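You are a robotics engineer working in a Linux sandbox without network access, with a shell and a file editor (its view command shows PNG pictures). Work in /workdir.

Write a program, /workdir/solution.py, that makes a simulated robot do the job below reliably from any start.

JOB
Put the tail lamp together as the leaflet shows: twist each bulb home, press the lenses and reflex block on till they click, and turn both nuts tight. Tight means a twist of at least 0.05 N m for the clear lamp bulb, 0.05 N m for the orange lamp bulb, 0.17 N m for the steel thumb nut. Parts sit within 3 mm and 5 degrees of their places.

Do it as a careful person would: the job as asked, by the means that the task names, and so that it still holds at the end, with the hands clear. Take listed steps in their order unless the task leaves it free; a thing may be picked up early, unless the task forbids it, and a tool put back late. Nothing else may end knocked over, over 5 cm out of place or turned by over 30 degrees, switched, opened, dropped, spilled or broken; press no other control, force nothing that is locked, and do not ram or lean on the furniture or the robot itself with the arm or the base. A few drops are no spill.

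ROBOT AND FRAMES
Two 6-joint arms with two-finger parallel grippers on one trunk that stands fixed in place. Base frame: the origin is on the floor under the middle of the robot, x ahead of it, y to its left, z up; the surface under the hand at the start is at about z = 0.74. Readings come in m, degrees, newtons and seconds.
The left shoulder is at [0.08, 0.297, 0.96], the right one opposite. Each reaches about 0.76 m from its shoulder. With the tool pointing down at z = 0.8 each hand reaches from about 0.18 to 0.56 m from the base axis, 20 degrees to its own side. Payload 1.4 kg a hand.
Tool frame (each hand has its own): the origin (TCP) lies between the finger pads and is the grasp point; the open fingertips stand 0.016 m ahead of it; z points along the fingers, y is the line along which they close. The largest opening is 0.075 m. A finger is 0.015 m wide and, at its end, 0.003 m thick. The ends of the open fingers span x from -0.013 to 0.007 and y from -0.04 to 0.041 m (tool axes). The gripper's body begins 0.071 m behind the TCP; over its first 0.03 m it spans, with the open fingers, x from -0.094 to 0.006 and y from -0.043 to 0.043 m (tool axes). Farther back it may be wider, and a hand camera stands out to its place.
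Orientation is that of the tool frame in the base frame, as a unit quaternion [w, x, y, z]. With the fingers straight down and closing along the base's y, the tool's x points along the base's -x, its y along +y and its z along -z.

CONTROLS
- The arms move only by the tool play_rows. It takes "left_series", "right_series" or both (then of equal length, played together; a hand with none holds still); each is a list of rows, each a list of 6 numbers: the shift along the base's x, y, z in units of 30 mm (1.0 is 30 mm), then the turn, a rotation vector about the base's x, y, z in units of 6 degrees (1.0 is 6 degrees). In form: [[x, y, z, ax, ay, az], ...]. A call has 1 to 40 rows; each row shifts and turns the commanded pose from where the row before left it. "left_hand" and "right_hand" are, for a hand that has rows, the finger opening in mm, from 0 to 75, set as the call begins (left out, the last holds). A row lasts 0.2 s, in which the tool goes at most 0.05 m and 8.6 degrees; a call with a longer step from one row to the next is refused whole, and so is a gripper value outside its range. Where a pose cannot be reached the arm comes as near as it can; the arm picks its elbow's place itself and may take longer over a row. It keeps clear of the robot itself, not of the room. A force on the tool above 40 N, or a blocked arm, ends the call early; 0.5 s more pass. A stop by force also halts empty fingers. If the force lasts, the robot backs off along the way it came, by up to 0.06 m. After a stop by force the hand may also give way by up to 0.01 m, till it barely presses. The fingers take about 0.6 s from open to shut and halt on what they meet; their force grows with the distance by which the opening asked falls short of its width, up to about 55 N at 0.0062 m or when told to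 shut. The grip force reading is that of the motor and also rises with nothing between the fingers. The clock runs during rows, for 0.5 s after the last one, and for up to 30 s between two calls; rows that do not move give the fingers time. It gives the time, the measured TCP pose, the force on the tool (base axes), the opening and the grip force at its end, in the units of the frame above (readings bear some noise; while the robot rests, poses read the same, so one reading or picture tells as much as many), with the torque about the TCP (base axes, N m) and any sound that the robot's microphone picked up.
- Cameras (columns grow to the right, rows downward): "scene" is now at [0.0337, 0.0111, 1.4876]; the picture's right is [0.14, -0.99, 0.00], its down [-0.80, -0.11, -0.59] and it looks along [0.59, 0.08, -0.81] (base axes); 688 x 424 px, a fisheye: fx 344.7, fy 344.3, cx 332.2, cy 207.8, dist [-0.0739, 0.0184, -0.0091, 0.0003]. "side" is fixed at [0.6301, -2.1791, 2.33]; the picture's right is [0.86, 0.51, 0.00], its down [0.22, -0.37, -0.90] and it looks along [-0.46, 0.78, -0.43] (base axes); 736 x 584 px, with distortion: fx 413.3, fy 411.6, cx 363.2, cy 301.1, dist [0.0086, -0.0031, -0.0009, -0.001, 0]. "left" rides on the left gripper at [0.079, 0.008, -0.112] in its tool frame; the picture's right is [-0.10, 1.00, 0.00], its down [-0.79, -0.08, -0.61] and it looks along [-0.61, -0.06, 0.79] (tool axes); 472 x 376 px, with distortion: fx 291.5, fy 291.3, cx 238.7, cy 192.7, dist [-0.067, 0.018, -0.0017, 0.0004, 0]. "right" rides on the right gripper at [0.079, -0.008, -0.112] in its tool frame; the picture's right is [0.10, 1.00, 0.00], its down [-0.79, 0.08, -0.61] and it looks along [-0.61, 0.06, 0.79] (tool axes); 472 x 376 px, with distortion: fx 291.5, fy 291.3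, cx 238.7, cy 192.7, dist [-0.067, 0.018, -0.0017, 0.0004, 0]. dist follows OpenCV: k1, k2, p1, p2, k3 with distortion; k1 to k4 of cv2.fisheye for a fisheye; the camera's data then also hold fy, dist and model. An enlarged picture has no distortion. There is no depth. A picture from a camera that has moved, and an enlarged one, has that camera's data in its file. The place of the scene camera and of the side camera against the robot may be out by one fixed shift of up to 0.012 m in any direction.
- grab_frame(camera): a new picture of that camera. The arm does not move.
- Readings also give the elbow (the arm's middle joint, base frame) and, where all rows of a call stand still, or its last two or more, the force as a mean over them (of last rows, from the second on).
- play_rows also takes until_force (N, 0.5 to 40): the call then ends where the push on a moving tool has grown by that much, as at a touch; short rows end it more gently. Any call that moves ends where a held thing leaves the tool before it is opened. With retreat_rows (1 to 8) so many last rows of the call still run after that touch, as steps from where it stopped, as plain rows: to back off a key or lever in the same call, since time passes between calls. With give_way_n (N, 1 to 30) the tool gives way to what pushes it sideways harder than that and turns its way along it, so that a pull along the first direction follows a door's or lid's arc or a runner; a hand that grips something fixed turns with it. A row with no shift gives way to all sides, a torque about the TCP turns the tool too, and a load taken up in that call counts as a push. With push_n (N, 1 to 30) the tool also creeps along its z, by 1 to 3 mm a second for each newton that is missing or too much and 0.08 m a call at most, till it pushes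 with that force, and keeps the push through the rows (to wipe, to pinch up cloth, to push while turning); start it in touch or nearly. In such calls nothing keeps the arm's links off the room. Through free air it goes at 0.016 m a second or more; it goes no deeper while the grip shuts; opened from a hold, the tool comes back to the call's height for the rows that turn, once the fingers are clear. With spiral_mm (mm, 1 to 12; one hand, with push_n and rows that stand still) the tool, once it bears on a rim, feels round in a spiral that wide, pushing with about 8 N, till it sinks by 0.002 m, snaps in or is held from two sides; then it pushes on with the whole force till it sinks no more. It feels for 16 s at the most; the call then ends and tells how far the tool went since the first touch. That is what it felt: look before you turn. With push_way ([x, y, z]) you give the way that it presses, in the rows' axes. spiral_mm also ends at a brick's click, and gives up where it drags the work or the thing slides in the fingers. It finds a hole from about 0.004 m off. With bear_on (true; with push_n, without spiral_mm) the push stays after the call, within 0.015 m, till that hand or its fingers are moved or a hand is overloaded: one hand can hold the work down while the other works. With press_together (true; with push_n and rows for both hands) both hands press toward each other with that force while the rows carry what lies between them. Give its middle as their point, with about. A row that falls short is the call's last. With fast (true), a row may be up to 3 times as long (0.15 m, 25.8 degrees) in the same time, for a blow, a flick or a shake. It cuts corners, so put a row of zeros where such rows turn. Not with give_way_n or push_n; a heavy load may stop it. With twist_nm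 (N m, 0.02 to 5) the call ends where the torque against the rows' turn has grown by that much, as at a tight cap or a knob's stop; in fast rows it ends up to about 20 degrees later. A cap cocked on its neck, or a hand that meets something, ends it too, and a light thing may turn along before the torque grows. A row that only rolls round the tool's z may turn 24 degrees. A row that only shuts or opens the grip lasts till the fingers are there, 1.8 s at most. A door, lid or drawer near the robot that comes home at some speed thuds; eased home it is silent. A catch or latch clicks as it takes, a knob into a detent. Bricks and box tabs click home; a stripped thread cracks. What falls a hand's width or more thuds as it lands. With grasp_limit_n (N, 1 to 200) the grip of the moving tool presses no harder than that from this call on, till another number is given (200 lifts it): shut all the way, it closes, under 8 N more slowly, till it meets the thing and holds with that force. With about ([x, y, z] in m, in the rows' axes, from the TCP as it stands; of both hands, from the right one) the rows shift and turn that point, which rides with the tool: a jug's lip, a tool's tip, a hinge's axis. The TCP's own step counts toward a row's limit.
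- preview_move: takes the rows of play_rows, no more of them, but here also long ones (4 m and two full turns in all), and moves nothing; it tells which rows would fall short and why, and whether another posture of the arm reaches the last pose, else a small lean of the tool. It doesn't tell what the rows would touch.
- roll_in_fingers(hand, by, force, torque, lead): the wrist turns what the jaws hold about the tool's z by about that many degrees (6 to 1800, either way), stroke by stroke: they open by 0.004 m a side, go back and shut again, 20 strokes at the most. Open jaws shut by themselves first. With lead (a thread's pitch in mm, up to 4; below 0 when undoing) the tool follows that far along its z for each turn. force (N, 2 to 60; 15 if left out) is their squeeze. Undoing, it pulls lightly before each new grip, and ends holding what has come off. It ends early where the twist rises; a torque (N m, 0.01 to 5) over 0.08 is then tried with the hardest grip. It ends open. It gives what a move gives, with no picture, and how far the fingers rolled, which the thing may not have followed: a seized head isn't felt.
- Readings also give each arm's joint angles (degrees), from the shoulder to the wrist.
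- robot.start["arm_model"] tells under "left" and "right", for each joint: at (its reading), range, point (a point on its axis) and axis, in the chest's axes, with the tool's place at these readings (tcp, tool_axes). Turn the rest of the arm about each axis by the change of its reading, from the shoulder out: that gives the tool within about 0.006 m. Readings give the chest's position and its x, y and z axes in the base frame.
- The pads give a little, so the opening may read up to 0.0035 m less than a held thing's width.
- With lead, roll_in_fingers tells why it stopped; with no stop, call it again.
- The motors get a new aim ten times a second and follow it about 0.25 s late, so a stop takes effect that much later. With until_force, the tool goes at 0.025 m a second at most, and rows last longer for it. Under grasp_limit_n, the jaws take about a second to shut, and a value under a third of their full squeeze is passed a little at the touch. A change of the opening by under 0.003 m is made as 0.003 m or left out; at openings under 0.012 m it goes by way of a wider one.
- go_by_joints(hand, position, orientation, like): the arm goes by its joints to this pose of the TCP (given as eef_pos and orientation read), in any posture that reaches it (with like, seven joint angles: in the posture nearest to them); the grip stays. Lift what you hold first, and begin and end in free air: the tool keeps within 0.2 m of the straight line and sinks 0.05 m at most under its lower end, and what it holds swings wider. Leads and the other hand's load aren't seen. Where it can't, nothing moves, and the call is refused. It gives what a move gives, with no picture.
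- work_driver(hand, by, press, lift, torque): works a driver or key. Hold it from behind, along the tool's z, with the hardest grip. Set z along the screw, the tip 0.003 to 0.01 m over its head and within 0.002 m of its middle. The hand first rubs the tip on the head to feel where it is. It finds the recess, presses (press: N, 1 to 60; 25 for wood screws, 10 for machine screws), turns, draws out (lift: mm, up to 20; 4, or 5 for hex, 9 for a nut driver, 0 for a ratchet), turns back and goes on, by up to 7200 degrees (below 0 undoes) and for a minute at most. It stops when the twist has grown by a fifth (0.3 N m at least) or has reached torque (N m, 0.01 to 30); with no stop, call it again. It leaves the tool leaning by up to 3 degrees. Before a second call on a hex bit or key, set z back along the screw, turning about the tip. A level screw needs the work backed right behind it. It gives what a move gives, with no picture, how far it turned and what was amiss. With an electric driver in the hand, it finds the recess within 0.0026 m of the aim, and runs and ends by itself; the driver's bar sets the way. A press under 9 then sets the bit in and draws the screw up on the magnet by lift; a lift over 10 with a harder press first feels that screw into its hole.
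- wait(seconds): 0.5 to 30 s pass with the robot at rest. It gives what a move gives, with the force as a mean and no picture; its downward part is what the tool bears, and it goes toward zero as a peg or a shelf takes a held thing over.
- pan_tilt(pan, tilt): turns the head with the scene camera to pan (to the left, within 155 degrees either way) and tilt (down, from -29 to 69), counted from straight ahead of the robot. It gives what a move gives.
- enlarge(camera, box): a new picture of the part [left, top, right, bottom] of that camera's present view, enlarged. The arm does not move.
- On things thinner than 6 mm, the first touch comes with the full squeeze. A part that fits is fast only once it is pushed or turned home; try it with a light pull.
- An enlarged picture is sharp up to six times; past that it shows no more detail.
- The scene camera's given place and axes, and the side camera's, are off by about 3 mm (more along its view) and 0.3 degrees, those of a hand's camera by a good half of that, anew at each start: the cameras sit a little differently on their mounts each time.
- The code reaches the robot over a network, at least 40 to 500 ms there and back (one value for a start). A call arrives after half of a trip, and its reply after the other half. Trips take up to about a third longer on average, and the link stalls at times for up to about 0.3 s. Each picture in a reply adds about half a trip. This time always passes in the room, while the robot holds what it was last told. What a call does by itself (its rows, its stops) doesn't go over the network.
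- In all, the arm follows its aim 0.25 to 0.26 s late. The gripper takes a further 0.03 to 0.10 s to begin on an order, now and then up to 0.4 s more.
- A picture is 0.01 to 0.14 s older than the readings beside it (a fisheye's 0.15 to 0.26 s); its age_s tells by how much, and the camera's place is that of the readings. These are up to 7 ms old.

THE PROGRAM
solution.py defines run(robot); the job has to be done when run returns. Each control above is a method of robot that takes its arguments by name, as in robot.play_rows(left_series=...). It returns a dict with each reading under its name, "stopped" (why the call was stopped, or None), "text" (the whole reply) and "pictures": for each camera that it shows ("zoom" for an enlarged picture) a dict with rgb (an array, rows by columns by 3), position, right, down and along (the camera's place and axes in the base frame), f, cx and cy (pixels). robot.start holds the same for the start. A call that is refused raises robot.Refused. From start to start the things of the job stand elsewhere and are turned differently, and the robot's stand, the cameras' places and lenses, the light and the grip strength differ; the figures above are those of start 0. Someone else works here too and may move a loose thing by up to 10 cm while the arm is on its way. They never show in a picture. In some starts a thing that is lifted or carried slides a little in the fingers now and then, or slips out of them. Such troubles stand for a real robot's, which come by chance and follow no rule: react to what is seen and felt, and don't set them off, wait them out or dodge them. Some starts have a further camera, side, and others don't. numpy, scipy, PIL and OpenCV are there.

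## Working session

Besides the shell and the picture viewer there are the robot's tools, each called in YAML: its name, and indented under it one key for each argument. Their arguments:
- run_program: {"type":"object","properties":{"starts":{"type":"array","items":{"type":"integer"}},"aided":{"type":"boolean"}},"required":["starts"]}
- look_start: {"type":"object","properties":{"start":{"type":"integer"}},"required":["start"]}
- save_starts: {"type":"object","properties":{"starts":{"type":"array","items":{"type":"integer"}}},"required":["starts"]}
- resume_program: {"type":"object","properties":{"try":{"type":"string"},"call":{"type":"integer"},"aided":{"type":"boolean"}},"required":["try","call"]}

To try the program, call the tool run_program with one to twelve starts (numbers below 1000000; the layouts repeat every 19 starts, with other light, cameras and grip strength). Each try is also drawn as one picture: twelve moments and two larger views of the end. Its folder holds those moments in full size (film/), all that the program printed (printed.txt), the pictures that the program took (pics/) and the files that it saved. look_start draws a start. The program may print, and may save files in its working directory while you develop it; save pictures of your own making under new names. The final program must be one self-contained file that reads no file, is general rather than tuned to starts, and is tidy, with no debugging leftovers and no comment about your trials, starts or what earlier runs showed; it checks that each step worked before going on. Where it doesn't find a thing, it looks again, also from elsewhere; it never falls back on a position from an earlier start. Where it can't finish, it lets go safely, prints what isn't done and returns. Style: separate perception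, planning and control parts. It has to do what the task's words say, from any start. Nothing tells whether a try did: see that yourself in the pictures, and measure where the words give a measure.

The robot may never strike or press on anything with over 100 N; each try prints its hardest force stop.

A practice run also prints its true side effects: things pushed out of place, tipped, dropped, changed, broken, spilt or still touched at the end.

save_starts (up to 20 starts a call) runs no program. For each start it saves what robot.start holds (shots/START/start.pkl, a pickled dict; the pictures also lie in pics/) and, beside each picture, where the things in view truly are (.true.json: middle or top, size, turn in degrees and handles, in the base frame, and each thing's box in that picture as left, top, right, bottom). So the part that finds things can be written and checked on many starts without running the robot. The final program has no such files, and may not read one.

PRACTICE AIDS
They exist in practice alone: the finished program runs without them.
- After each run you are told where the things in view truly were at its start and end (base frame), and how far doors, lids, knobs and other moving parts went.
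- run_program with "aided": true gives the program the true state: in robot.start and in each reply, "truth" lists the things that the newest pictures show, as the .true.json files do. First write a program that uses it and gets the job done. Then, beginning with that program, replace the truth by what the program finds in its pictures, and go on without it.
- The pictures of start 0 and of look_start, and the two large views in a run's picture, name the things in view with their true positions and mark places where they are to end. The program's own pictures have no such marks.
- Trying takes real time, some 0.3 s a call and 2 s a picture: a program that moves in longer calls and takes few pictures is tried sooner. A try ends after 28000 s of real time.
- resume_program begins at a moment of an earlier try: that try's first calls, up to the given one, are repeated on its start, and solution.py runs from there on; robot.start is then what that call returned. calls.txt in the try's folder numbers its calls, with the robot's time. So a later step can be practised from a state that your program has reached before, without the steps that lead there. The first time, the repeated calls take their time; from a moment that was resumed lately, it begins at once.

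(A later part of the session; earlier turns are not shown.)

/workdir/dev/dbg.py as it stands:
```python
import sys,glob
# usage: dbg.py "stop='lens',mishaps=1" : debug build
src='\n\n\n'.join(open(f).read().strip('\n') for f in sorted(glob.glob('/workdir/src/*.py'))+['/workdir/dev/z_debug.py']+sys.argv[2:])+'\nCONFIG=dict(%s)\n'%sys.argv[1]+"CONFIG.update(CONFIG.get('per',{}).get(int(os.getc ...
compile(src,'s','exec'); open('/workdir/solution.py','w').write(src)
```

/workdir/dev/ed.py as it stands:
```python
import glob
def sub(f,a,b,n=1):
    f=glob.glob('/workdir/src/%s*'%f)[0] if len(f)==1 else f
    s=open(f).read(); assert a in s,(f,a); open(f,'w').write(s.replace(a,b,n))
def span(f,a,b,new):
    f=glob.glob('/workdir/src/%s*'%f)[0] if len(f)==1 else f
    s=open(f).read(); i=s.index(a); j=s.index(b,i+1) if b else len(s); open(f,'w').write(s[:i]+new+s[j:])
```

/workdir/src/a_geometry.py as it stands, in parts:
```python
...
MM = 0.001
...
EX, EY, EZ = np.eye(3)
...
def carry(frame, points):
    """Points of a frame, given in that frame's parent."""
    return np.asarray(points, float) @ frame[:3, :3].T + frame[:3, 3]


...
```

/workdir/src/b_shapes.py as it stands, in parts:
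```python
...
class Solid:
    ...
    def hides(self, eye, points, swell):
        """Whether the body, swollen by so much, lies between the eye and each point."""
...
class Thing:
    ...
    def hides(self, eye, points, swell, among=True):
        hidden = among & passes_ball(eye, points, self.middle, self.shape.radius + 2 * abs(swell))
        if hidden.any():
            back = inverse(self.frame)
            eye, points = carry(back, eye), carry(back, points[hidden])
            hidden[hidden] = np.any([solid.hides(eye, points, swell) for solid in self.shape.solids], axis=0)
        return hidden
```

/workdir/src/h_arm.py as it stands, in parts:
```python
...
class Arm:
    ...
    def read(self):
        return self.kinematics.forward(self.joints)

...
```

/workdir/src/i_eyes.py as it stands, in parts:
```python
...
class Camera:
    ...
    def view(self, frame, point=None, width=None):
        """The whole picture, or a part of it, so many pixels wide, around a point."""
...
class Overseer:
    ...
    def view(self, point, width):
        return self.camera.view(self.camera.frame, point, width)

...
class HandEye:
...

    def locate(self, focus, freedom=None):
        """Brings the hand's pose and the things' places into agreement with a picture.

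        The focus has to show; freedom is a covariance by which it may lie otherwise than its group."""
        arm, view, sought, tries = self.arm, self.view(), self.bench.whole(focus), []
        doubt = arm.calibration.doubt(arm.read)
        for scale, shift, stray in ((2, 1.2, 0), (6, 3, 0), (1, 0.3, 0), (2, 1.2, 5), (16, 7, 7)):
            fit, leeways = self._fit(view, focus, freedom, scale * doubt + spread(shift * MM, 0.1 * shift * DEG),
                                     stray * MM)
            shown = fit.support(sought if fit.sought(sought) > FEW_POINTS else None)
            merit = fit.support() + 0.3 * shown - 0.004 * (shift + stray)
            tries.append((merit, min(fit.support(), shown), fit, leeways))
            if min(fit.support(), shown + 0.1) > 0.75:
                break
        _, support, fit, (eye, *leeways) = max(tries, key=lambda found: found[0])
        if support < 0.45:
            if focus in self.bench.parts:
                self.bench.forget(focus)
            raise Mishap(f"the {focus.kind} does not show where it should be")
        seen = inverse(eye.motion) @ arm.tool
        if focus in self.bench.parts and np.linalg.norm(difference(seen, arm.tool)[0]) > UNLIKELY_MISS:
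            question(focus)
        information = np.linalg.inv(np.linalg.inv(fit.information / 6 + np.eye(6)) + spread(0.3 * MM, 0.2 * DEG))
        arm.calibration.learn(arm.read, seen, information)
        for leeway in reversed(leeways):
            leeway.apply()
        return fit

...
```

run_program:
  starts: [700018,700037,700027,700020]
  aided: true

```text
start 700018: the program ran to its end; ended at 2217 s after 1209 calls; force stops 0; side effects: none; picture: runs/060_start700018/film.png
truly, at the start (base frame, m): lamp back plate middle [0.532, -0.021, 0.758], turned -90.0 degrees; lamp reflector middle [0.373, 0.093, 0.751], turned -57.0 degrees; lamp reflector middle [0.419, 0.292, 0.751], turned 114.0 degrees; lamp reflector middle [0.672, 0.253, 0.751], turned 114.0 degrees; lamp reflector middle [0.687, 0.399, 0.751], turned 96.0 degrees; lamp rim middle [0.638, 0.011, 0.746], turned -93.0 degrees; clear lamp bulb middle [0.451, -0.212, 0.751], turned 155.0 degrees; orange lamp bulb middle [0.371, -0.205, 0.751], turned -162.0 degrees; clear lamp bulb middle [0.376, 0.198, 0.751], turned -174.0 degrees; clear lamp bulb middle [0.503, 0.285, 0.751], turned -98.0 degrees; red lens middle [0.604, -0.344, 0.769], turned -19.0 degrees; orange lens middle [0.456, -0.29, 0.769], turned -86.0 degrees; clear lens middle [0.446, -0.416, 0.769], turned 56.0 degrees; red lens middle [0.659, -0.254, 0.769], turned 102.0 degrees; red reflex block middle [0.402, -0.092, 0.753], turned 118.0 degrees; steel thumb nut middle [0.538, 0.224, 0.748], turned -67.0 degrees
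truly, at the end (base frame, m): lamp back plate middle [0.523, -0.01, 0.758], turned -98.0 degrees; lamp reflector middle [0.511, -0.09, 0.769], turned -93.0 degrees; lamp reflector middle [0.539, 0.1, 0.769], turned 86.0 degrees; lamp reflector middle [0.521, -0.026, 0.769], turned 29.0 degrees; lamp rim middle [0.523, -0.01, 0.758], turned -99.0 degrees; clear lamp bulb middle [0.521, -0.026, 0.782], turned 30.0 degrees; red lens middle [0.511, -0.09, 0.781], turned 81.0 degrees; orange lens middle [0.53, 0.037, 0.781], turned -9.0 degrees; clear lens middle [0.521, -0.026, 0.781], turned 171.0 degrees; red lens middle [0.54, 0.1, 0.781], turned 81.0 degrees; red reflex block middle [0.504, -0.136, 0.765], turned -98.0 degrees; steel thumb nut middle [0.498, -0.177, 0.772], turned -126.0 degrees; steel thumb nut middle [0.548, 0.156, 0.772], turned -145.0 degrees
Mishap: the lens does not show where it should be.

start 700037: the program ran to its end; ended at 1750 s after 1159 calls; force stops 0; side effects: none; picture: runs/060_start700037/film.png
truly, at the start (base frame, m): lamp back plate middle [0.532, -0.021, 0.758], turned -90.0 degrees; lamp reflector middle [0.373, 0.093, 0.751], turned -57.0 degrees; lamp reflector middle [0.419, 0.292, 0.751], turned 114.0 degrees; lamp reflector middle [0.672, 0.253, 0.751], turned 114.0 degrees; lamp reflector middle [0.687, 0.399, 0.751], turned 96.0 degrees; lamp rim middle [0.638, 0.011, 0.746], turned -93.0 degrees; clear lamp bulb middle [0.451, -0.212, 0.751], turned 155.0 degrees; orange lamp bulb middle [0.371, -0.205, 0.751], turned -162.0 degrees; clear lamp bulb middle [0.376, 0.198, 0.751], turned -174.0 degrees; clear lamp bulb middle [0.503, 0.285, 0.751], turned -98.0 degrees; red lens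 middle [0.604, -0.344, 0.769], turned -19.0 degrees; orange lens middle [0.456, -0.29, 0.769], turned -86.0 degrees; clear lens middle [0.446, -0.416, 0.769], turned 56.0 degrees; red lens middle [0.659, -0.254, 0.769], turned 102.0 degrees; red reflex block middle [0.402, -0.092, 0.753], turned 118.0 degrees; steel thumb nut middle [0.538, 0.224, 0.748], turned -67.0 degrees
truly, at the end (base frame, m): lamp back plate middle [0.527, -0.016, 0.758], turned -91.0 degrees; lamp reflector middle [0.526, -0.097, 0.769], turned -87.0 degrees; lamp reflector middle [0.529, 0.095, 0.769], turned 93.0 degrees; lamp reflector middle [0.527, -0.033, 0.769], turned 82.0 degrees; lamp reflector middle [0.528, 0.031, 0.769], turned 25.0 degrees; lamp rim middle [0.527, -0.017, 0.758], turned -91.0 degrees; clear lamp bulb middle [0.527, -0.032, 0.782], turned 29.0 degrees; red lens middle [0.526, -0.096, 0.781], turned 89.0 degrees; orange lens middle [0.528, 0.032, 0.781], turned -91.0 degrees; clear lens middle [0.527, -0.032, 0.781], turned 89.0 degrees; red lens middle [0.529, 0.096, 0.781], turned -91.0 degrees; red reflex block middle [0.525, -0.143, 0.765], turned 89.0 degrees; steel thumb nut middle [0.525, -0.184, 0.772], turned -167.0 degrees; steel thumb nut middle [0.53, 0.152, 0.772], turned -138.0 degrees

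start 700027: the program ran to its end; ended at 2769 s after 1714 calls; force stops 0; side effects: none; picture: runs/060_start700027/film.png
truly, at the start (base frame, m): lamp back plate middle [0.58, -0.018, 0.758], turned -46.0 degrees; lamp reflector middle [0.351, 0.162, 0.751], turned 50.0 degrees; lamp reflector middle [0.186, 0.153, 0.751], turned 133.0 degrees; lamp reflector middle [0.295, 0.253, 0.751], turned -20.0 degrees; lamp reflector middle [0.351, -0.04, 0.751], turned 31.0 degrees; lamp rim middle [0.618, 0.085, 0.746], turned -46.0 degrees; clear lamp bulb middle [0.561, -0.29, 0.75], turned -75.0 degrees; orange lamp bulb middle [0.291, 0.086, 0.751], turned -146.0 degrees; clear lamp bulb middle [0.413, -0.074, 0.751], turned 127.0 degrees; clear lamp bulb middle [0.305, 0.018, 0.751], turned 163.0 degrees; red lens middle [0.791, -0.149, 0.769], turned 13.0 degrees; orange lens middle [0.63, -0.239, 0.769], turned 152.0 degrees; clear lens middle [0.538, -0.185, 0.769], turned 152.0 degrees; red lens middle [0.743, -0.278, 0.769], turned -120.0 degrees; red reflex block middle [0.72, -0.383, 0.753], turned 46.0 degrees; steel thumb nut middle [0.434, 0.263, 0.748], turned -34.0 degrees
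truly, at the end (base frame, m): lamp back plate middle [0.413, 0.139, 0.758], turned -63.0 degrees; lamp reflector middle [0.39, 0.182, 0.769], turned 45.0 degrees; lamp reflector middle [0.449, 0.068, 0.769], turned -22.0 degrees; lamp reflector middle [0.361, 0.239, 0.769], turned -34.0 degrees; lamp reflector middle [0.419, 0.126, 0.769], turned 44.0 degrees; lamp rim middle [0.412, 0.139, 0.758], turned -63.0 degrees; clear lamp bulb middle [0.361, 0.239, 0.782], turned 28.0 degrees; orange lamp bulb middle [0.391, 0.182, 0.782], turned 152.0 degrees; clear lamp bulb middle [0.449, 0.068, 0.782], turned -134.0 degrees; clear lamp bulb middle [0.42, 0.125, 0.782], turned 166.0 degrees; red lens middle [0.361, 0.239, 0.781], turned 27.0 degrees; orange lens middle [0.391, 0.182, 0.781], turned -153.0 degrees; clear lens middle [0.42, 0.125, 0.781], turned -153.0 degrees; red lens middle [0.449, 0.068, 0.781], turned 27.0 degrees; red reflex block middle [0.471, 0.026, 0.765], turned -63.0 degrees; steel thumb nut middle [0.336, 0.289, 0.772], turned -22.0 degrees
Mishap: the lens is out of the right hand's reach.

start 700020: the program ran to its end; ended at 1591 s after 1142 calls; force stops 0; side effects: none; picture: runs/060_start700020/film.png
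truly, at the start (base frame, m): lamp back plate middle [0.589, -0.036, 0.758], turned -91.0 degrees; lamp reflector middle [0.498, 0.299, 0.751], turned 47.0 degrees; lamp reflector middle [0.497, 0.165, 0.751], turned -77.0 degrees; lamp reflector middle [0.648, 0.296, 0.751], turned -92.0 degrees; lamp reflector middle [0.43, 0.055, 0.751], turned -60.0 degrees; lamp rim middle [0.705, -0.023, 0.746], turned -88.0 degrees; clear lamp bulb middle [0.428, -0.274, 0.751], turned 161.0 degrees; orange lamp bulb middle [0.732, -0.259, 0.751], turned 72.0 degrees; clear lamp bulb middle [0.395, -0.132, 0.751], turned -164.0 degrees; clear lamp bulb middle [0.401, -0.05, 0.751], turned 157.0 degrees; red lens middle [0.549, -0.42, 0.769], turned -120.0 degrees; orange lens middle [0.546, -0.321, 0.769], turned -172.0 degrees; clear lens middle [0.431, -0.498, 0.769], turned 44.0 degrees; red lens middle [0.685, -0.35, 0.769], turned -59.0 degrees; red reflex block middle [0.487, -0.158, 0.753], turned -147.0 degrees; steel thumb nut middle [0.568, 0.366, 0.748], turned 123.0 degrees
truly, at the end (base frame, m): lamp back plate middle [0.549, -0.049, 0.758], turned -97.0 degrees; lamp reflector middle [0.562, 0.062, 0.769], turned 10.0 degrees; lamp reflector middle [0.555, -0.002, 0.769], turned -104.0 degrees; lamp reflector middle [0.546, -0.065, 0.769], turned -149.0 degrees; lamp reflector middle [0.538, -0.128, 0.769], turned -87.0 degrees; lamp rim middle [0.686, 0.011, 0.746], turned -105.0 degrees; clear lamp bulb middle [0.563, 0.062, 0.782], turned -2.0 degrees; clear lamp bulb middle [0.538, -0.129, 0.782], turned -158.0 degrees; red lens middle [0.538, -0.129, 0.781], turned -7.0 degrees; orange lens middle [0.555, -0.002, 0.781], turned -97.0 degrees;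 clear lens middle [0.547, -0.065, 0.781], turned 83.0 degrees; red lens middle [0.563, 0.062, 0.781], turned -97.0 degrees; red reflex block middle [0.533, -0.175, 0.765], turned -97.0 degrees; steel thumb nut middle [0.568, 0.366, 0.748], turned 123.0 degrees; steel thumb nut middle [0.63, 0.229, 0.748], turned 19.0 degrees; leaflet middle [0.904, 0.086, 0.873], turned -100.0 degrees
Mishap: the rim does not show where it should be.
Mishap: the rim does not show where it should be.
Mishap: the rim does not show where it should be.
Mishap: the rim does not show where it should be.
Mishap: the rim does not show where it should be.
Mishap: the rim does not show where it should be.
Mishap: the rim does not show where it should be.
Mishap: the rim does not show where it should be.
Mishap: the rim does not show where it should be.
Mishap: the rim does not show where it should be.
Mishap: the rim does not show where it should be.
Mishap: the rim does not show where it should be.
Mishap: the rim does not show where it should be.
```

```bash
cd /workdir; grep -n "PICK.*rim" runs/060_start700020/log.txt | cut -c1-170; n=$(grep -m1 "PICK.*rim" runs/060_start700020/log.txt | cut -c1-4); W=170 dev/lg 060:700020 $n $((n+95)) '.'; for s in 059_start307 059_start700006 059_start700007; do grep "PICK.*rim" runs/$s/log.txt | cut -c1-170; done
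```

```text
561: 813  1114   PICK left grey rim [701.6 -15.  745.8] lean 50 > 50 [680.  20.] cost 31.7 q [-17.5  69.5  61.1   2.2  14.8 -13.1]
571: 834  1147   PICK right grey rim [682.5  18.6 745.8] lean 35 > 35 lamp rim cost 21.6 q [ 19.1  68.6  52.6  29.  -18.8  29.4]
582: 855  1172   PICK right grey rim [682.5  18.6 745.8] lean 35 > 35 lamp rim cost 25.6 q [ 19.1  68.6  52.7  29.  -18.8  29.4]
592: 874  1197   PICK right grey rim [682.5  18.6 745.8] lean 35 > 35 [ 560. -340.] cost 28.9 q [ 19.1  68.6  52.6  29.  -18.8  29.4]
604: 906  1254   PICK right grey rim [682.5  18.6 745.8] lean 35 > 35 [ 560. -340.] cost 30.9 q [ 19.   68.6  52.7  29.  -18.7  29.4]
614: 925  1278   PICK right grey rim [682.5  18.6 745.8] lean 35 > 35 [ 560. -340.] cost 32.9 q [ 19.1  68.6  52.7  29.  -18.8  29.4]
625: 946  1305   PICK right grey rim [682.5  18.6 745.8] lean 35 > 35 [ 560. -340.] cost 34.9 q [ 19.1  68.6  52.7  29.  -18.8  29.4]
636: 967  1332   PICK right grey rim [682.5  18.6 745.8] lean 35 > 35 [ 560. -340.] cost 36.9 q [ 19.1  68.6  52.7  29.  -18.8  29.4]
649:1001  1390   PICK right grey rim [682.5  18.6 745.8] lean 35 > 35 [ 560. -340.] cost 38.9 q [ 19.1  68.6  52.7  29.  -18.8  29.4]
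660:1022  1415   PICK right grey rim [682.5  18.6 745.8] lean 35 > 35 [ 560. -340.] cost 40.9 q [ 19.1  68.5  52.7  29.  -18.7  29.4]
670:1041  1441   PICK right grey rim [682.5  18.6 745.8] lean 35 > 35 [ 560. -340.] cost 42.9 q [ 19.1  68.6  52.7  29.  -18.7  29.4]
682:1064  1468   PICK right grey rim [682.5  18.6 745.8] lean 35 > 35 [ 560. -340.] cost 44.9 q [ 19.1  68.5  52.7  29.  -18.7  29.4]
693:1094  1524   PICK right grey rim [682.5  18.6 745.8] lean 35 > 35 [ 560. -340.] cost 46.9 q [ 19.1  68.5  52.7  29.  -18.7  29.4]
704:1115  1549   PICK right grey rim [682.5  18.6 745.8] lean 35 > 35 [ 560. -340.] cost 48.9 q [ 19.1  68.5  52.7  29.  -18.7  29.4]
714:1134  1575   PICK right grey rim [682.5  18.6 745.8] lean 35 > 35 [ 560. -340.] cost 50.9 q [ 19.1  68.5  52.7  29.  -18.7  29.4]
813 take_stock calls 2 missing [] head [25. 1.1 1480.2] real 1084 cpu 107
813 PICK left grey rim [701.6 -15. 745.8] lean 50 > 50 [680. 20.] cost 31.7 q [-17.5 69.5 61.1 2.2 14.8 -13.1]
815 locate l rim x1 sup 0.98/0.99 n329 [-0.8 -0.6 0.5] [-0.1 0.1 -0.1] slide [0.5 0.3 0. -0.1] 
817 locate l rim x1 sup 0.92/0.93 n321 [0.2 -0.7 -0.3] [-0. -0.2 -0.2] slide [-0.1 -0.3 0. 0.1] 
817 close_in -> [0.4 1.2 26.9] [-0.5 0. -0.4]
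819 locate l rim x1 sup 0.87/0.95 n182 [0.7 2.1 -0.1] [0. -0.3 0.2] slide [-0.6 -0.5 0. 0.] 
821 locate l rim x1 sup 0.86/0.94 n180 [0.2 0.7 -0.4] [0.1 -0. 0.] slide [-0.2 0. 0. 0.] 
821 close_in -> [0.9 0.6 -0.7] [-0.4 -0. -0.4]
824 inspect rim x1 sup 0.89 [0.1 0. 0.2] [-0.1 0. 0.1] op 40.6 T[-45.7 142.5 11.] tilt 2 est[-49. 142.8 11.4] 
824 PUT_DOWN left
834 take_stock calls 2 missing [] head [25. 1.1 1480.2] real 1109 cpu 108
834 PICK right grey rim [682.5 18.6 745.8] lean 35 > 35 lamp rim cost 21.6 q [19.1 68.6 52.6 29. -18.8 29.4]
836 locate r rim x1 sup 0.94/0.99 n136 [-0.3 1.3 -0.4] [-0.1 -0.1 0.1] slide [0.2 -0.5 0. 0.] 
838 locate r rim x1 sup 0.91/0.00 n0 [0.4 -0.8 0.] [-0.3 0.2 -0.1] slide [0. 0. 0. 0.] 
840 locate r rim x1 sup 0.94/0.00 n0 [0.5 -2.2 0.6] [0.4 -0.2 -0.1] slide [0. 0. 0. 0.] 
840 close_in -> [0.3 -0.6 22.9] [0.1 0.3 -0.4]
842 FORGET grey rim [682.7 18.2 745.8]
842 locate r rim x5 sup 0.00/0.00 n0 [0. 0. 0.] [0. 0. 0.] slide [0. 0. 0. 0.] FAIL
842 close_in -> [0.3 -0.2 2.3] [0.1 0.2 -0.4]
842 MISHAP the rim does not show where it should be
853 take_stock calls 8 missing [] head [25. 1.1 1480.2] real 1130 cpu 111
855 take_stock calls 2 missing [] head [25. 1.1 1480.2] real 1132 cpu 111
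855 PICK right grey rim [682.5 18.6 745.8] lean 35 > 35 lamp rim cost 25.6 q [19.1 68.6 52.7 29. -18.8 29.4]
857 locate r rim x1 sup 0.93/0.99 n137 [-0.4 0.9 -0.1] [-0.1 -0.1 0.] slide [0.1 -0.3 0. 0.1] 
859 locate r rim x1 sup 0.87/0.00 n0 [-0. -0.1 -0.1] [0.2 0.1 -0.] slide [0. 0. 0. 0.] 
859 close_in -> [-0.8 -1. 25.8] [-0. 0.3 0.]
861 FORGET grey rim [682.6 18.4 745.8]
861 locate r rim x5 sup 0.00/0.00 n0 [0. 0. 0.] [0. 0. 0.] slide [0. 0. 0. 0.] FAIL
861 close_in -> [-1. 1.2 -0.1] [0.1 0.5 -0.]
861 MISHAP the rim does not show where it should be
872 take_stock calls 8 missing [] head [25. 1.1 1480.2] real 1152 cpu 114
874 take_stock calls 2 missing [] head [25. 1.1 1480.2] real 1155 cpu 114
874 PICK right grey rim [682.5 18.6 745.8] lean 35 > 35 [560. -340.] cost 28.9 q [19.1 68.6 52.6 29. -18.8 29.4]
876 locate r rim x1 sup 0.93/0.99 n136 [-0.2 -0.3 0.2] [-0.1 -0.2 0.1] slide [0. -0.2 0. 0.1] 
878 locate r rim x1 sup 0.93/0.00 n0 [0.4 0.3 -0.1] [0.1 0.3 -0.1] slide [0. 0. 0. 0.] 
880 locate r rim x1 sup 0.93/0.00 n0 [-0.1 0.4 -0.2] [-0.4 0.3 0.] slide [0. 0. 0. 0.] 
880 close_in -> [1.1 0.1 25.1] [-0.5 0.2 0.2]
882 FORGET grey rim [682.5 18.4 745.8]
882 locate r rim x5 sup 0.00/0.00 n0 [0. 0. 0.] [0. 0. 0.] slide [0. 0. 0. 0.] FAIL
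882 close_in -> [-0.3 0.4 2.6] [-0.5 0.6 0.2]
882 MISHAP the rim does not show where it should be
893 take_stock calls 8 missing [] head [25. 1.1 1480.2] real 1178 cpu 117
893 FORGET grey rim [682.2 18.3 745.8]
906 take_stock calls 2 missing [] head [25. 1.1 1480.2] real 1200 cpu 120
906 PICK right grey rim [682.5 18.6 745.8] lean 35 > 35 [560. -340.] cost 30.9 q [19. 68.6 52.7 29. -18.7 29.4]
908 locate r rim x1 sup 0.92/0.98 n125 [0.1 1.3 -0.2] [0.2 -0.4 0.1] slide [-0.2 -0.5 0. 0.] 
 725  1320   PICK left grey rim [714.8 -21.5 745.8] lean 45 > 45 [680. -20.] cost 18.4 q [-16.8  72.7  51.1  14.   13.4 -14.1]
 744  1360   PICK right grey rim [678.5 -18.3 745.8] lean 35 > 35 lamp rim cost 7.9 q [12.9 69.3 52.3 24.5 -7.4 10.9]
 759  1090   PICK right grey rim [732.4 -74.2 745.8] lean 50 > 50 lamp rim cost 9.9 q [ 6.4 77.4 44.9  8.8 -2.2  2.3]
 770  1270   PICK left grey rim [693.2  -6.  745.8] lean 40 > 40 [680. -20.] cost 17.8 q [-14.3  71.4  51.2  19.4   8.8 -11.2]
 791  1306   PICK right grey rim [679.8 -18.8 745.8] lean 35 > 35 lamp rim cost 8.9 q [13.5 72.3 45.8 28.1 -7.8 11.7]
```

```bash
cd /workdir && sed -n 262,328p src/g_plan.py; grep -n "def hides" -A14 src/b_shapes.py; grep -n "class View" -A32 src/d_vision.py | cut -d- -f2-
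```

```text
        return sum(np.min([reach_cost(arm, plates[:, None] @ tools) + costs for arm in self.arms], (0, 2), initial=40)
                   for tools, costs in self._late_holds)

    def _plate_places(self):
        """The best poses for the plate close to where it was found."""
        bench, plate = self.bench, self.bench.plate
        steps = list(itertools.product(PLATE_SHIFTS, range(0, 360, 15), (0, -4, 4, -10, 10, -16, 16)))
        moved = [shifted(turned(plate.frame, EZ * angle * DEG), turn(EZ * way * DEG) @ EX * length)
                 for (length, _), way, angle in steps]
        places = np.array([plate.frame, *moved])
        small = [thing for thing in bench.things if thing.kind not in ("rack", "rim")]
        free = np.r_[True, lies_free(bench, Terrain(bench, small), PLATE_ROOM, places[1:], 3)]
        costs = self._awkwardness(places[free]) + np.array([0] + [step[0][1] for step in steps])[free]
        return places[free][costs < costs.min() + 1]

    def prepare(self):
        """A hop that leads towards having the bare plate a little nearer, if its seats are out of easy reach."""
        plate = self.bench.plate
        if self.bench.fitted:
            return None
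        now, *better = self._awkwardness(np.array([plate.frame, *self._plate_places]))
        if now < min(better) + 8 and lies_free(self.bench, Terrain(self.bench, [plate]), plate, plate.frame, 0)[0]:
            return None
        return self.route(plate, places=self._plate_places) or self._make_room(plate, places=self._plate_places)


@dataclass
class Drag:
    """A pull with one tip of the open fingers, hooked over a part that is too far away to be gripped."""
    cost: float
    thing: Thing
    arm: "Arm"
    take: np.ndarray        # the tool in the part's frame
    spot: np.ndarray
    pull: np.ndarray


def plan_drag(bench, arms, thing):
    """The best way to draw a part nearer. The hand is canted for it, as it reaches farthest so."""
    terrain, drags = Terrain(bench, [thing]), []
    postures = np.array(list(itertools.product((0, -8, 8), range(54, 73, 2), (-90, -70, -50, -40, 40, 50, 70, 90))))
    rolls = abs(thing.frame[2, 2]) < 0.5     # and would so get out from under the finger in a long pull
    spots = FINGERTIP - np.outer(np.sign(postures[:, 2]), EY) * (WIDEST / 2 + 2.5 * MM)
    for arm, body in itertools.product(arms, thing.shape.solids[-2 if thing.kind == "rim" else -1:]):
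        middle = np.r_[carry(thing.frame, body.middle)[:2], thing.corners[:, 2].max()]
        way = (middle - arm.kinematics.root) * [1, 1, 0]
        if np.linalg.norm(way) < 0.6 or middle[1] * arm.mirror < -0.1:
            continue
        point = middle + unit(way) * (body.extent(unit(way) @ thing.frame[:3, :3]) + 3 * MM)
        tools = np.array([leaning(point, np.arctan2(way[1], way[0]) + aside, lean)
                          @ pose(rotation=turn(EZ * roll)) @ pose(-spot)
                          for (aside, lean, roll), spot in zip(postures * DEG, spots)])
        slope = -tools[:, 2, 2] - FINGER_TAPER * np.abs(tools[:, 2, 1])
        for angle in (0, -25, 25):
            costs = reach_cost(arm, tools) - 60 * slope
            crowding = terrain.crowding(tools, WIDEST, arm.mirror)
            for length in np.array([8] if rolls else [15, 30, 45, 60]) * MM:
                pull = -turn(EZ * angle * DEG) @ unit(way) * length
                if not lies_free(bench, terrain, thing, shifted(thing.frame, pull), 1)[0]:
                    break
                crowding = np.maximum(crowding, terrain.crowding(pose(pull) @ tools, WIDEST, arm.mirror))
                best = (costs + crowding).argmin()
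                drags.append(Drag(costs[best] + crowding[best] + 150 * pull @ unit(way), thing, arm,
                                  inverse(thing.frame) @ tools[best], spots[best], pull))
    return min((drag for drag in drags if np.isfinite(drag.cost)), key=lambda drag: drag.cost, default=None)

28:    def hides(self, eye, points, swell):
29-        """Whether the body, swollen by so much, lies between the eye and each point."""
30-        hidden = np.zeros(len(points), bool)
31-        near = passes_ball(eye, points, self.middle, self.radius + 2 * abs(swell))
32-        if not near.any() or (self.glass and swell < 0):
33-            return hidden
34-        start = points[near] @ self.normals.T + self.offsets - swell
35-        slope = eye @ self.normals.T + self.offsets - swell - start
36-        cross = -start / np.where(slope == 0, 1e-12, slope)
37-        leaving = np.where(slope >= 0, cross, 1.0)
38-        entry = np.where(slope < 0, cross, 0.0).max(1).clip(0)
39-        blocked = entry < leaving.min(1)
40-        if self.open_top:
41-            blocked &= ~((entry == 0) & (self.normals[leaving.argmin(1), 2] > 0.99))
42-        hidden[near] = blocked
--
204:    def hides(self, eye, points, swell, among=True):
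205-        hidden = among & passes_ball(eye, points, self.middle, self.shape.radius + 2 * abs(swell))
206-        if hidden.any():
207-            back = inverse(self.frame)
208-            eye, points = carry(back, eye), carry(back, points[hidden])
209-            hidden[hidden] = np.any([solid.hides(eye, points, swell) for solid in self.shape.solids], axis=0)
210-        return hidden
10:class View:
    """A picture without distortion, and the pose of its camera (axes: right, down, along)."""

    def __init__(self, picture, frame):
        self.rgb, self.frame = picture["rgb"], frame
        self.focal, self.centre = picture["f"], np.array([picture["cx"], picture["cy"]])
        self.size = np.array(self.rgb.shape[1::-1])
        self.smooth = cv2.GaussianBlur(self.rgb.astype(np.float32), (0, 0), 0.7)

    @property
    def eye(self):
        return self.frame[:3, 3]

    def project(self, points):
        local = carry(inverse(self.frame), points)
        depth = np.maximum(local[..., 2], 1e-4)
        return self.centre + self.focal * local[..., :2] / depth[..., None], depth

    def contains(self, pixels, border=3):
        return np.all((pixels > border) & (pixels < self.size - 1 - border), axis=-1)

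    def may_show(self, thing):
        pixel, depth = self.project(thing.middle)
        return depth < thing.shape.radius or self.contains(pixel, -1.5 * self.focal * thing.shape.radius / depth)

    def colours(self, pixels):
        return cv2.remap(self.smooth, pixels.astype(np.float32), None, cv2.INTER_LINEAR,
                         borderMode=cv2.BORDER_REPLICATE)

    def contrast(self, pixels, normals, reach):
        """Edge strength at whole steps from -reach to reach along each normal."""
        lines = pixels[:, None] + np.arange(-reach - 1, reach + 2)[:, None] * normals[:, None]
        along = normals[:, None, ::-1] * [1.3, -1.3]
```

```bash
cd /workdir && cat > /tmp/e.py <<'EOF'
exec(open('/workdir/dev/ed.py').read())
sub('i','''        if support < 0.45:
            if focus in self.bench.parts:
''','''        if support < 0.45:
            if self._covered(view):
                return fit
            if focus in self.bench.parts:
''')
sub('i','''        The focus has to show; freedom is a covariance by which it may lie otherwise than its group."""
''','''        The focus has to show, unless the camera is covered; then the last picture's findings hold.
        freedom is a covariance by which the focus may lie otherwise than its group."""
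''')
sub('i','''    def locate(self, focus, freedom=None):
''','''    def _covered(self, view):
        """Whether a known thing stands right before the camera."""
        ahead = carry(view.frame, np.array([EZ * 45 * MM]))
        return any(thing.hides(view.eye, ahead, 2 * MM)[0] for thing in self.bench.things if thing is not self.arm.held)

    def locate(self, focus, freedom=None):
''')
EOF
python /tmp/e.py; awk 'length>120' src/*.py; ls runs/060_start700020/st | grep scene | sed -n '18,34p' | tr '\n' ' '; sed -n '80,140p' dev/z_debug.py
```

```text
0651_scene.pkl 0704_scene.pkl 0763_scene.pkl 0811_scene.pkl 0832_scene.pkl 0845_scene.pkl 0853_scene.pkl 0864_scene.pkl 0872_scene.pkl 0885_scene.pkl 0904_scene.pkl 0915_scene.pkl 0923_scene.pkl 0936_scene.pkl 0944_scene.pkl 0957_scene.pkl 0965_scene.pkl wrapm(Bench,'forget',lambda s,t:log('FORGET',t.colour,t.kind,t.middle*1e3))
class _Stop(Exception): pass
def _adv(s):
    _dump('state',_slim())
    if s.bench.plate and not s.uncalibrated:
        for x in s.bench.seats:
            if x.kind in CONFIG.get('skip',()) or x.name in CONFIG.get('skip',()): x.fast=True
    if not s.undone() or s.undone()[0].kind==CONFIG.get('stop') or time.time()-G.t0>CONFIG.get('real',4000) or os.path.exists('/workdir/STOP'): raise _Stop
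def _adv1(s,r):
    if isinstance(r,Exception):
        log('MISHAP',r); G.mis=getattr(G,'mis',0)+1
        if G.mis>=CONFIG.get('mishaps',99): raise _Stop
wrapm(Fitter,'advance',_adv,_adv1)
def run(robot):
    G.robot=robot
    if robot.start.get('clock',1)>0:
        d,n=CONFIG['resume']; G.n=n; G.fitter=_U(open('/workdir/runs/%s/st/%04d_state.pkl'%(d,n),'rb')).load()
    else: G.fitter=Fitter(robot)
    try: G.fitter.work(); G.fitter.leave()
    except _Stop: pass
    except Exception: log(traceback.format_exc()); print('CRASH')
    log('END undone',[x.name for x in G.fitter.undone()],'real %.0f cpu %.0f'%(time.time()-G.t0,time.process_time()))
```

```bash
cd /workdir && ls runs/060_start700020/st/0832_state.pkl && python dev/dbg.py "mishaps=6,real=14000,stop='nut',resume=('060_start700020',832)"
```

```text
ls: cannot access 'runs/060_start700020/st/0832_state.pkl': No such file or directory
```

resume_program:
  try: "060_start700020"
  call: 832
  aided: true

```text
start 700020: the program crashed; ended at 1147 s after 0 calls; force stops 0; side effects: none; picture: runs/061_start700020/film.png
truly, at the start (base frame, m): lamp back plate middle [0.589, -0.036, 0.758], turned -91.0 degrees; lamp reflector middle [0.498, 0.299, 0.751], turned 47.0 degrees; lamp reflector middle [0.497, 0.165, 0.751], turned -77.0 degrees; lamp reflector middle [0.648, 0.296, 0.751], turned -92.0 degrees; lamp reflector middle [0.43, 0.055, 0.751], turned -60.0 degrees; lamp rim middle [0.705, -0.023, 0.746], turned -88.0 degrees; clear lamp bulb middle [0.428, -0.274, 0.751], turned 161.0 degrees; orange lamp bulb middle [0.732, -0.259, 0.751], turned 72.0 degrees; clear lamp bulb middle [0.395, -0.132, 0.751], turned -164.0 degrees; clear lamp bulb middle [0.401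, -0.05, 0.751], turned 157.0 degrees; red lens middle [0.549, -0.42, 0.769], turned -120.0 degrees; orange lens middle [0.546, -0.321, 0.769], turned -172.0 degrees; clear lens middle [0.431, -0.498, 0.769], turned 44.0 degrees; red lens middle [0.685, -0.35, 0.769], turned -59.0 degrees; red reflex block middle [0.487, -0.158, 0.753], turned -147.0 degrees; steel thumb nut middle [0.568, 0.366, 0.748], turned 123.0 degrees
truly, at the end (base frame, m): lamp back plate middle [0.549, -0.049, 0.758], turned -97.0 degrees; lamp reflector middle [0.562, 0.062, 0.769], turned 10.0 degrees; lamp reflector middle [0.555, -0.002, 0.769], turned -104.0 degrees; lamp reflector middle [0.546, -0.065, 0.769], turned -149.0 degrees; lamp reflector middle [0.538, -0.128, 0.769], turned -87.0 degrees; lamp rim middle [0.686, 0.011, 0.746], turned -105.0 degrees; clear lamp bulb middle [0.563, 0.062, 0.782], turned -2.0 degrees; clear lamp bulb middle [0.538, -0.129, 0.782], turned -158.0 degrees; red lens middle [0.538, -0.129, 0.781], turned -7.0 degrees; orange lens middle [0.555, -0.002, 0.781], turned -97.0 degrees; clear lens middle [0.547, -0.065, 0.781], turned 83.0 degrees; red lens middle [0.563, 0.062, 0.781], turned -97.0 degrees; red reflex block middle [0.533, -0.175, 0.765], turned -97.0 degrees; steel thumb nut middle [0.568, 0.366, 0.748], turned 123.0 degrees; steel thumb nut middle [0.63, 0.229, 0.748], turned 19.0 degrees
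Traceback (most recent call last):
  File "solution.py", line 2746, in run
    d,n=CONFIG['resume']; G.n=n; G.fitter=_U(open('/workdir/runs/%s/st/%04d_state.pkl'%(d,n),'rb')).load()
        ~~~~~~^^^^^^^^^^
KeyError: 'resume'
```

```bash
cd /workdir && ls runs/060_start700020/st/08[2-5]*_state.pkl; n=$(ls runs/060_start700020/st/08[23]*_state.pkl | head -1 | sed 's/.*st\/0//;s/_.*//'); echo $n; python dev/dbg.py "mishaps=6,real=14000,stop='nut',resume=('060_start700020',$n)"
```

```text
runs/060_start700020/st/0831_state.pkl
runs/060_start700020/st/0842_state.pkl
runs/060_start700020/st/0853_state.pkl
831
```

resume_program:
  try: "060_start700020"
  call: 831
  aided: true

```text
start 700020: the program ran to its end; ended at 1192 s after 40 calls; force stops 0; side effects: none; picture: runs/062_start700020/film.png
truly, at the start (base frame, m): lamp back plate middle [0.589, -0.036, 0.758], turned -91.0 degrees; lamp reflector middle [0.498, 0.299, 0.751], turned 47.0 degrees; lamp reflector middle [0.497, 0.165, 0.751], turned -77.0 degrees; lamp reflector middle [0.648, 0.296, 0.751], turned -92.0 degrees; lamp reflector middle [0.43, 0.055, 0.751], turned -60.0 degrees; lamp rim middle [0.705, -0.023, 0.746], turned -88.0 degrees; clear lamp bulb middle [0.428, -0.274, 0.751], turned 161.0 degrees; orange lamp bulb middle [0.732, -0.259, 0.751], turned 72.0 degrees; clear lamp bulb middle [0.395, -0.132, 0.751], turned -164.0 degrees; clear lamp bulb middle [0.401, -0.05, 0.751], turned 157.0 degrees; red lens middle [0.549, -0.42, 0.769], turned -120.0 degrees; orange lens middle [0.546, -0.321, 0.769], turned -172.0 degrees; clear lens middle [0.431, -0.498, 0.769], turned 44.0 degrees; red lens middle [0.685, -0.35, 0.769], turned -59.0 degrees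; red reflex block middle [0.487, -0.158, 0.753], turned -147.0 degrees; steel thumb nut middle [0.568, 0.366, 0.748], turned 123.0 degrees
truly, at the end (base frame, m): lamp back plate middle [0.548, -0.049, 0.758], turned -97.0 degrees; lamp reflector middle [0.562, 0.062, 0.769], turned 10.0 degrees; lamp reflector middle [0.555, -0.002, 0.769], turned -104.0 degrees; lamp reflector middle [0.546, -0.066, 0.769], turned -149.0 degrees; lamp reflector middle [0.538, -0.128, 0.769], turned -87.0 degrees; lamp rim middle [0.549, -0.05, 0.758], turned -97.0 degrees; clear lamp bulb middle [0.546, -0.065, 0.782], turned 141.0 degrees; clear lamp bulb middle [0.563, 0.062, 0.782], turned -2.0 degrees; clear lamp bulb middle [0.538, -0.129, 0.782], turned -158.0 degrees; red lens middle [0.538, -0.129, 0.781], turned -7.0 degrees; orange lens middle [0.555, -0.002, 0.781], turned -97.0 degrees; clear lens middle [0.546, -0.065, 0.781], turned 83.0 degrees; red lens middle [0.563, 0.062, 0.781], turned -97.0 degrees; red reflex block middle [0.532, -0.175, 0.765], turned -97.0 degrees; steel thumb nut middle [0.568, 0.366, 0.748], turned 123.0 degrees; steel thumb nut middle [0.63, 0.229, 0.748], turned 19.0 degrees
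```

```bash
cd /workdir && cut -c1-150 runs/062_start700020/log.txt | head -16; cp -r src old/src_062; python dev/dbg.py "mishaps=14,real=14000"; python -c "
b=799995; print([b+L+19*k for k,L in enumerate([3,3,3,9,9,10,10,8,16,16,13,4])])"
```

```text
 834  1147   take_stock calls 2 missing [] head [  25.     1.1 1480.2] real 870 cpu 1
 834  1147   PICK right grey rim [682.5  18.6 745.8] lean 35 > 35 lamp rim cost 21.6 q [ 19.1  68.6  52.6  29.  -18.8  29.4]
 836  1156    locate r rim x1 sup 0.92/0.98 n127 [ 0.1  1.3 -0.1] [ 0.1 -0.2  0.2] slide [-0.  -0.4  0.  -0.1]  
 838  1158    locate r rim x1 sup 0.89/0.00 n0 [-0.1 -1.6 -0.5] [-0.2  0.2 -0.1] slide [0. 0. 0. 0.]  
 838  1158    close_in -> [ 0.3 -1.4 27.5] [ 0.1  0.  -0. ]
 840  1160    locate r rim x5 sup 0.00/0.00 n0 [0. 0. 0.] [0. 0. 0.] slide [0. 0. 0. 0.]  
 842  1161    locate r rim x5 sup 0.00/0.00 n0 [0. 0. 0.] [0. 0. 0.] slide [0. 0. 0. 0.]  
 842  1161    close_in -> [-0.6 -0.4 -1. ] [ 0.   0.3 -0.1]
 845  1164    inspect rim x1 sup 0.00 [0. 0. 0.] [0. 0. 0.] op 42.3 T[-69.9 118.4  14. ] tilt 2 est[-71.2 118.2  14.8] 
 845  1164   INSERT right lamp rim
 847  1169    locate r plate x1 sup 0.94/0.94 n272 [0.1 0.6 0.1] [-0.  -0.1 -0. ] slide [ 0.  -0.2  0.   0.1]  
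 848  1169    inspect rim x1 sup 0.97 [0.3 0.2 0.7] [ 0.1 -0.1 -0.2] op 42.3 T[ 6.7 -5.2 95. ] tilt 2 est[ 5.8 -5.7 94.6] 
 850  1171    locate r plate x1 sup 0.90/0.90 n231 [-0.  -1.1 -0.2] [-0.   0.  -0.1] slide [-0.1  0.3  0.   0.1]  
 850  1171    close_in -> [ -0.1  -1.5 105.2] [ 0.1 -0.3  0.2]
 850  1171    _PASS_MOUTH right
 852  1173     locate r plate x1 sup 0.93/0.93 n269 [ 0.3 -0.3  0.8] [-0.2  0.1 -0.1] slide [-0.1  0.1  0.   0.1]  
[799998, 800017, 800036, 800061, 800080, 800100, 800119, 800136, 800163, 800182, 800198, 800208]
```

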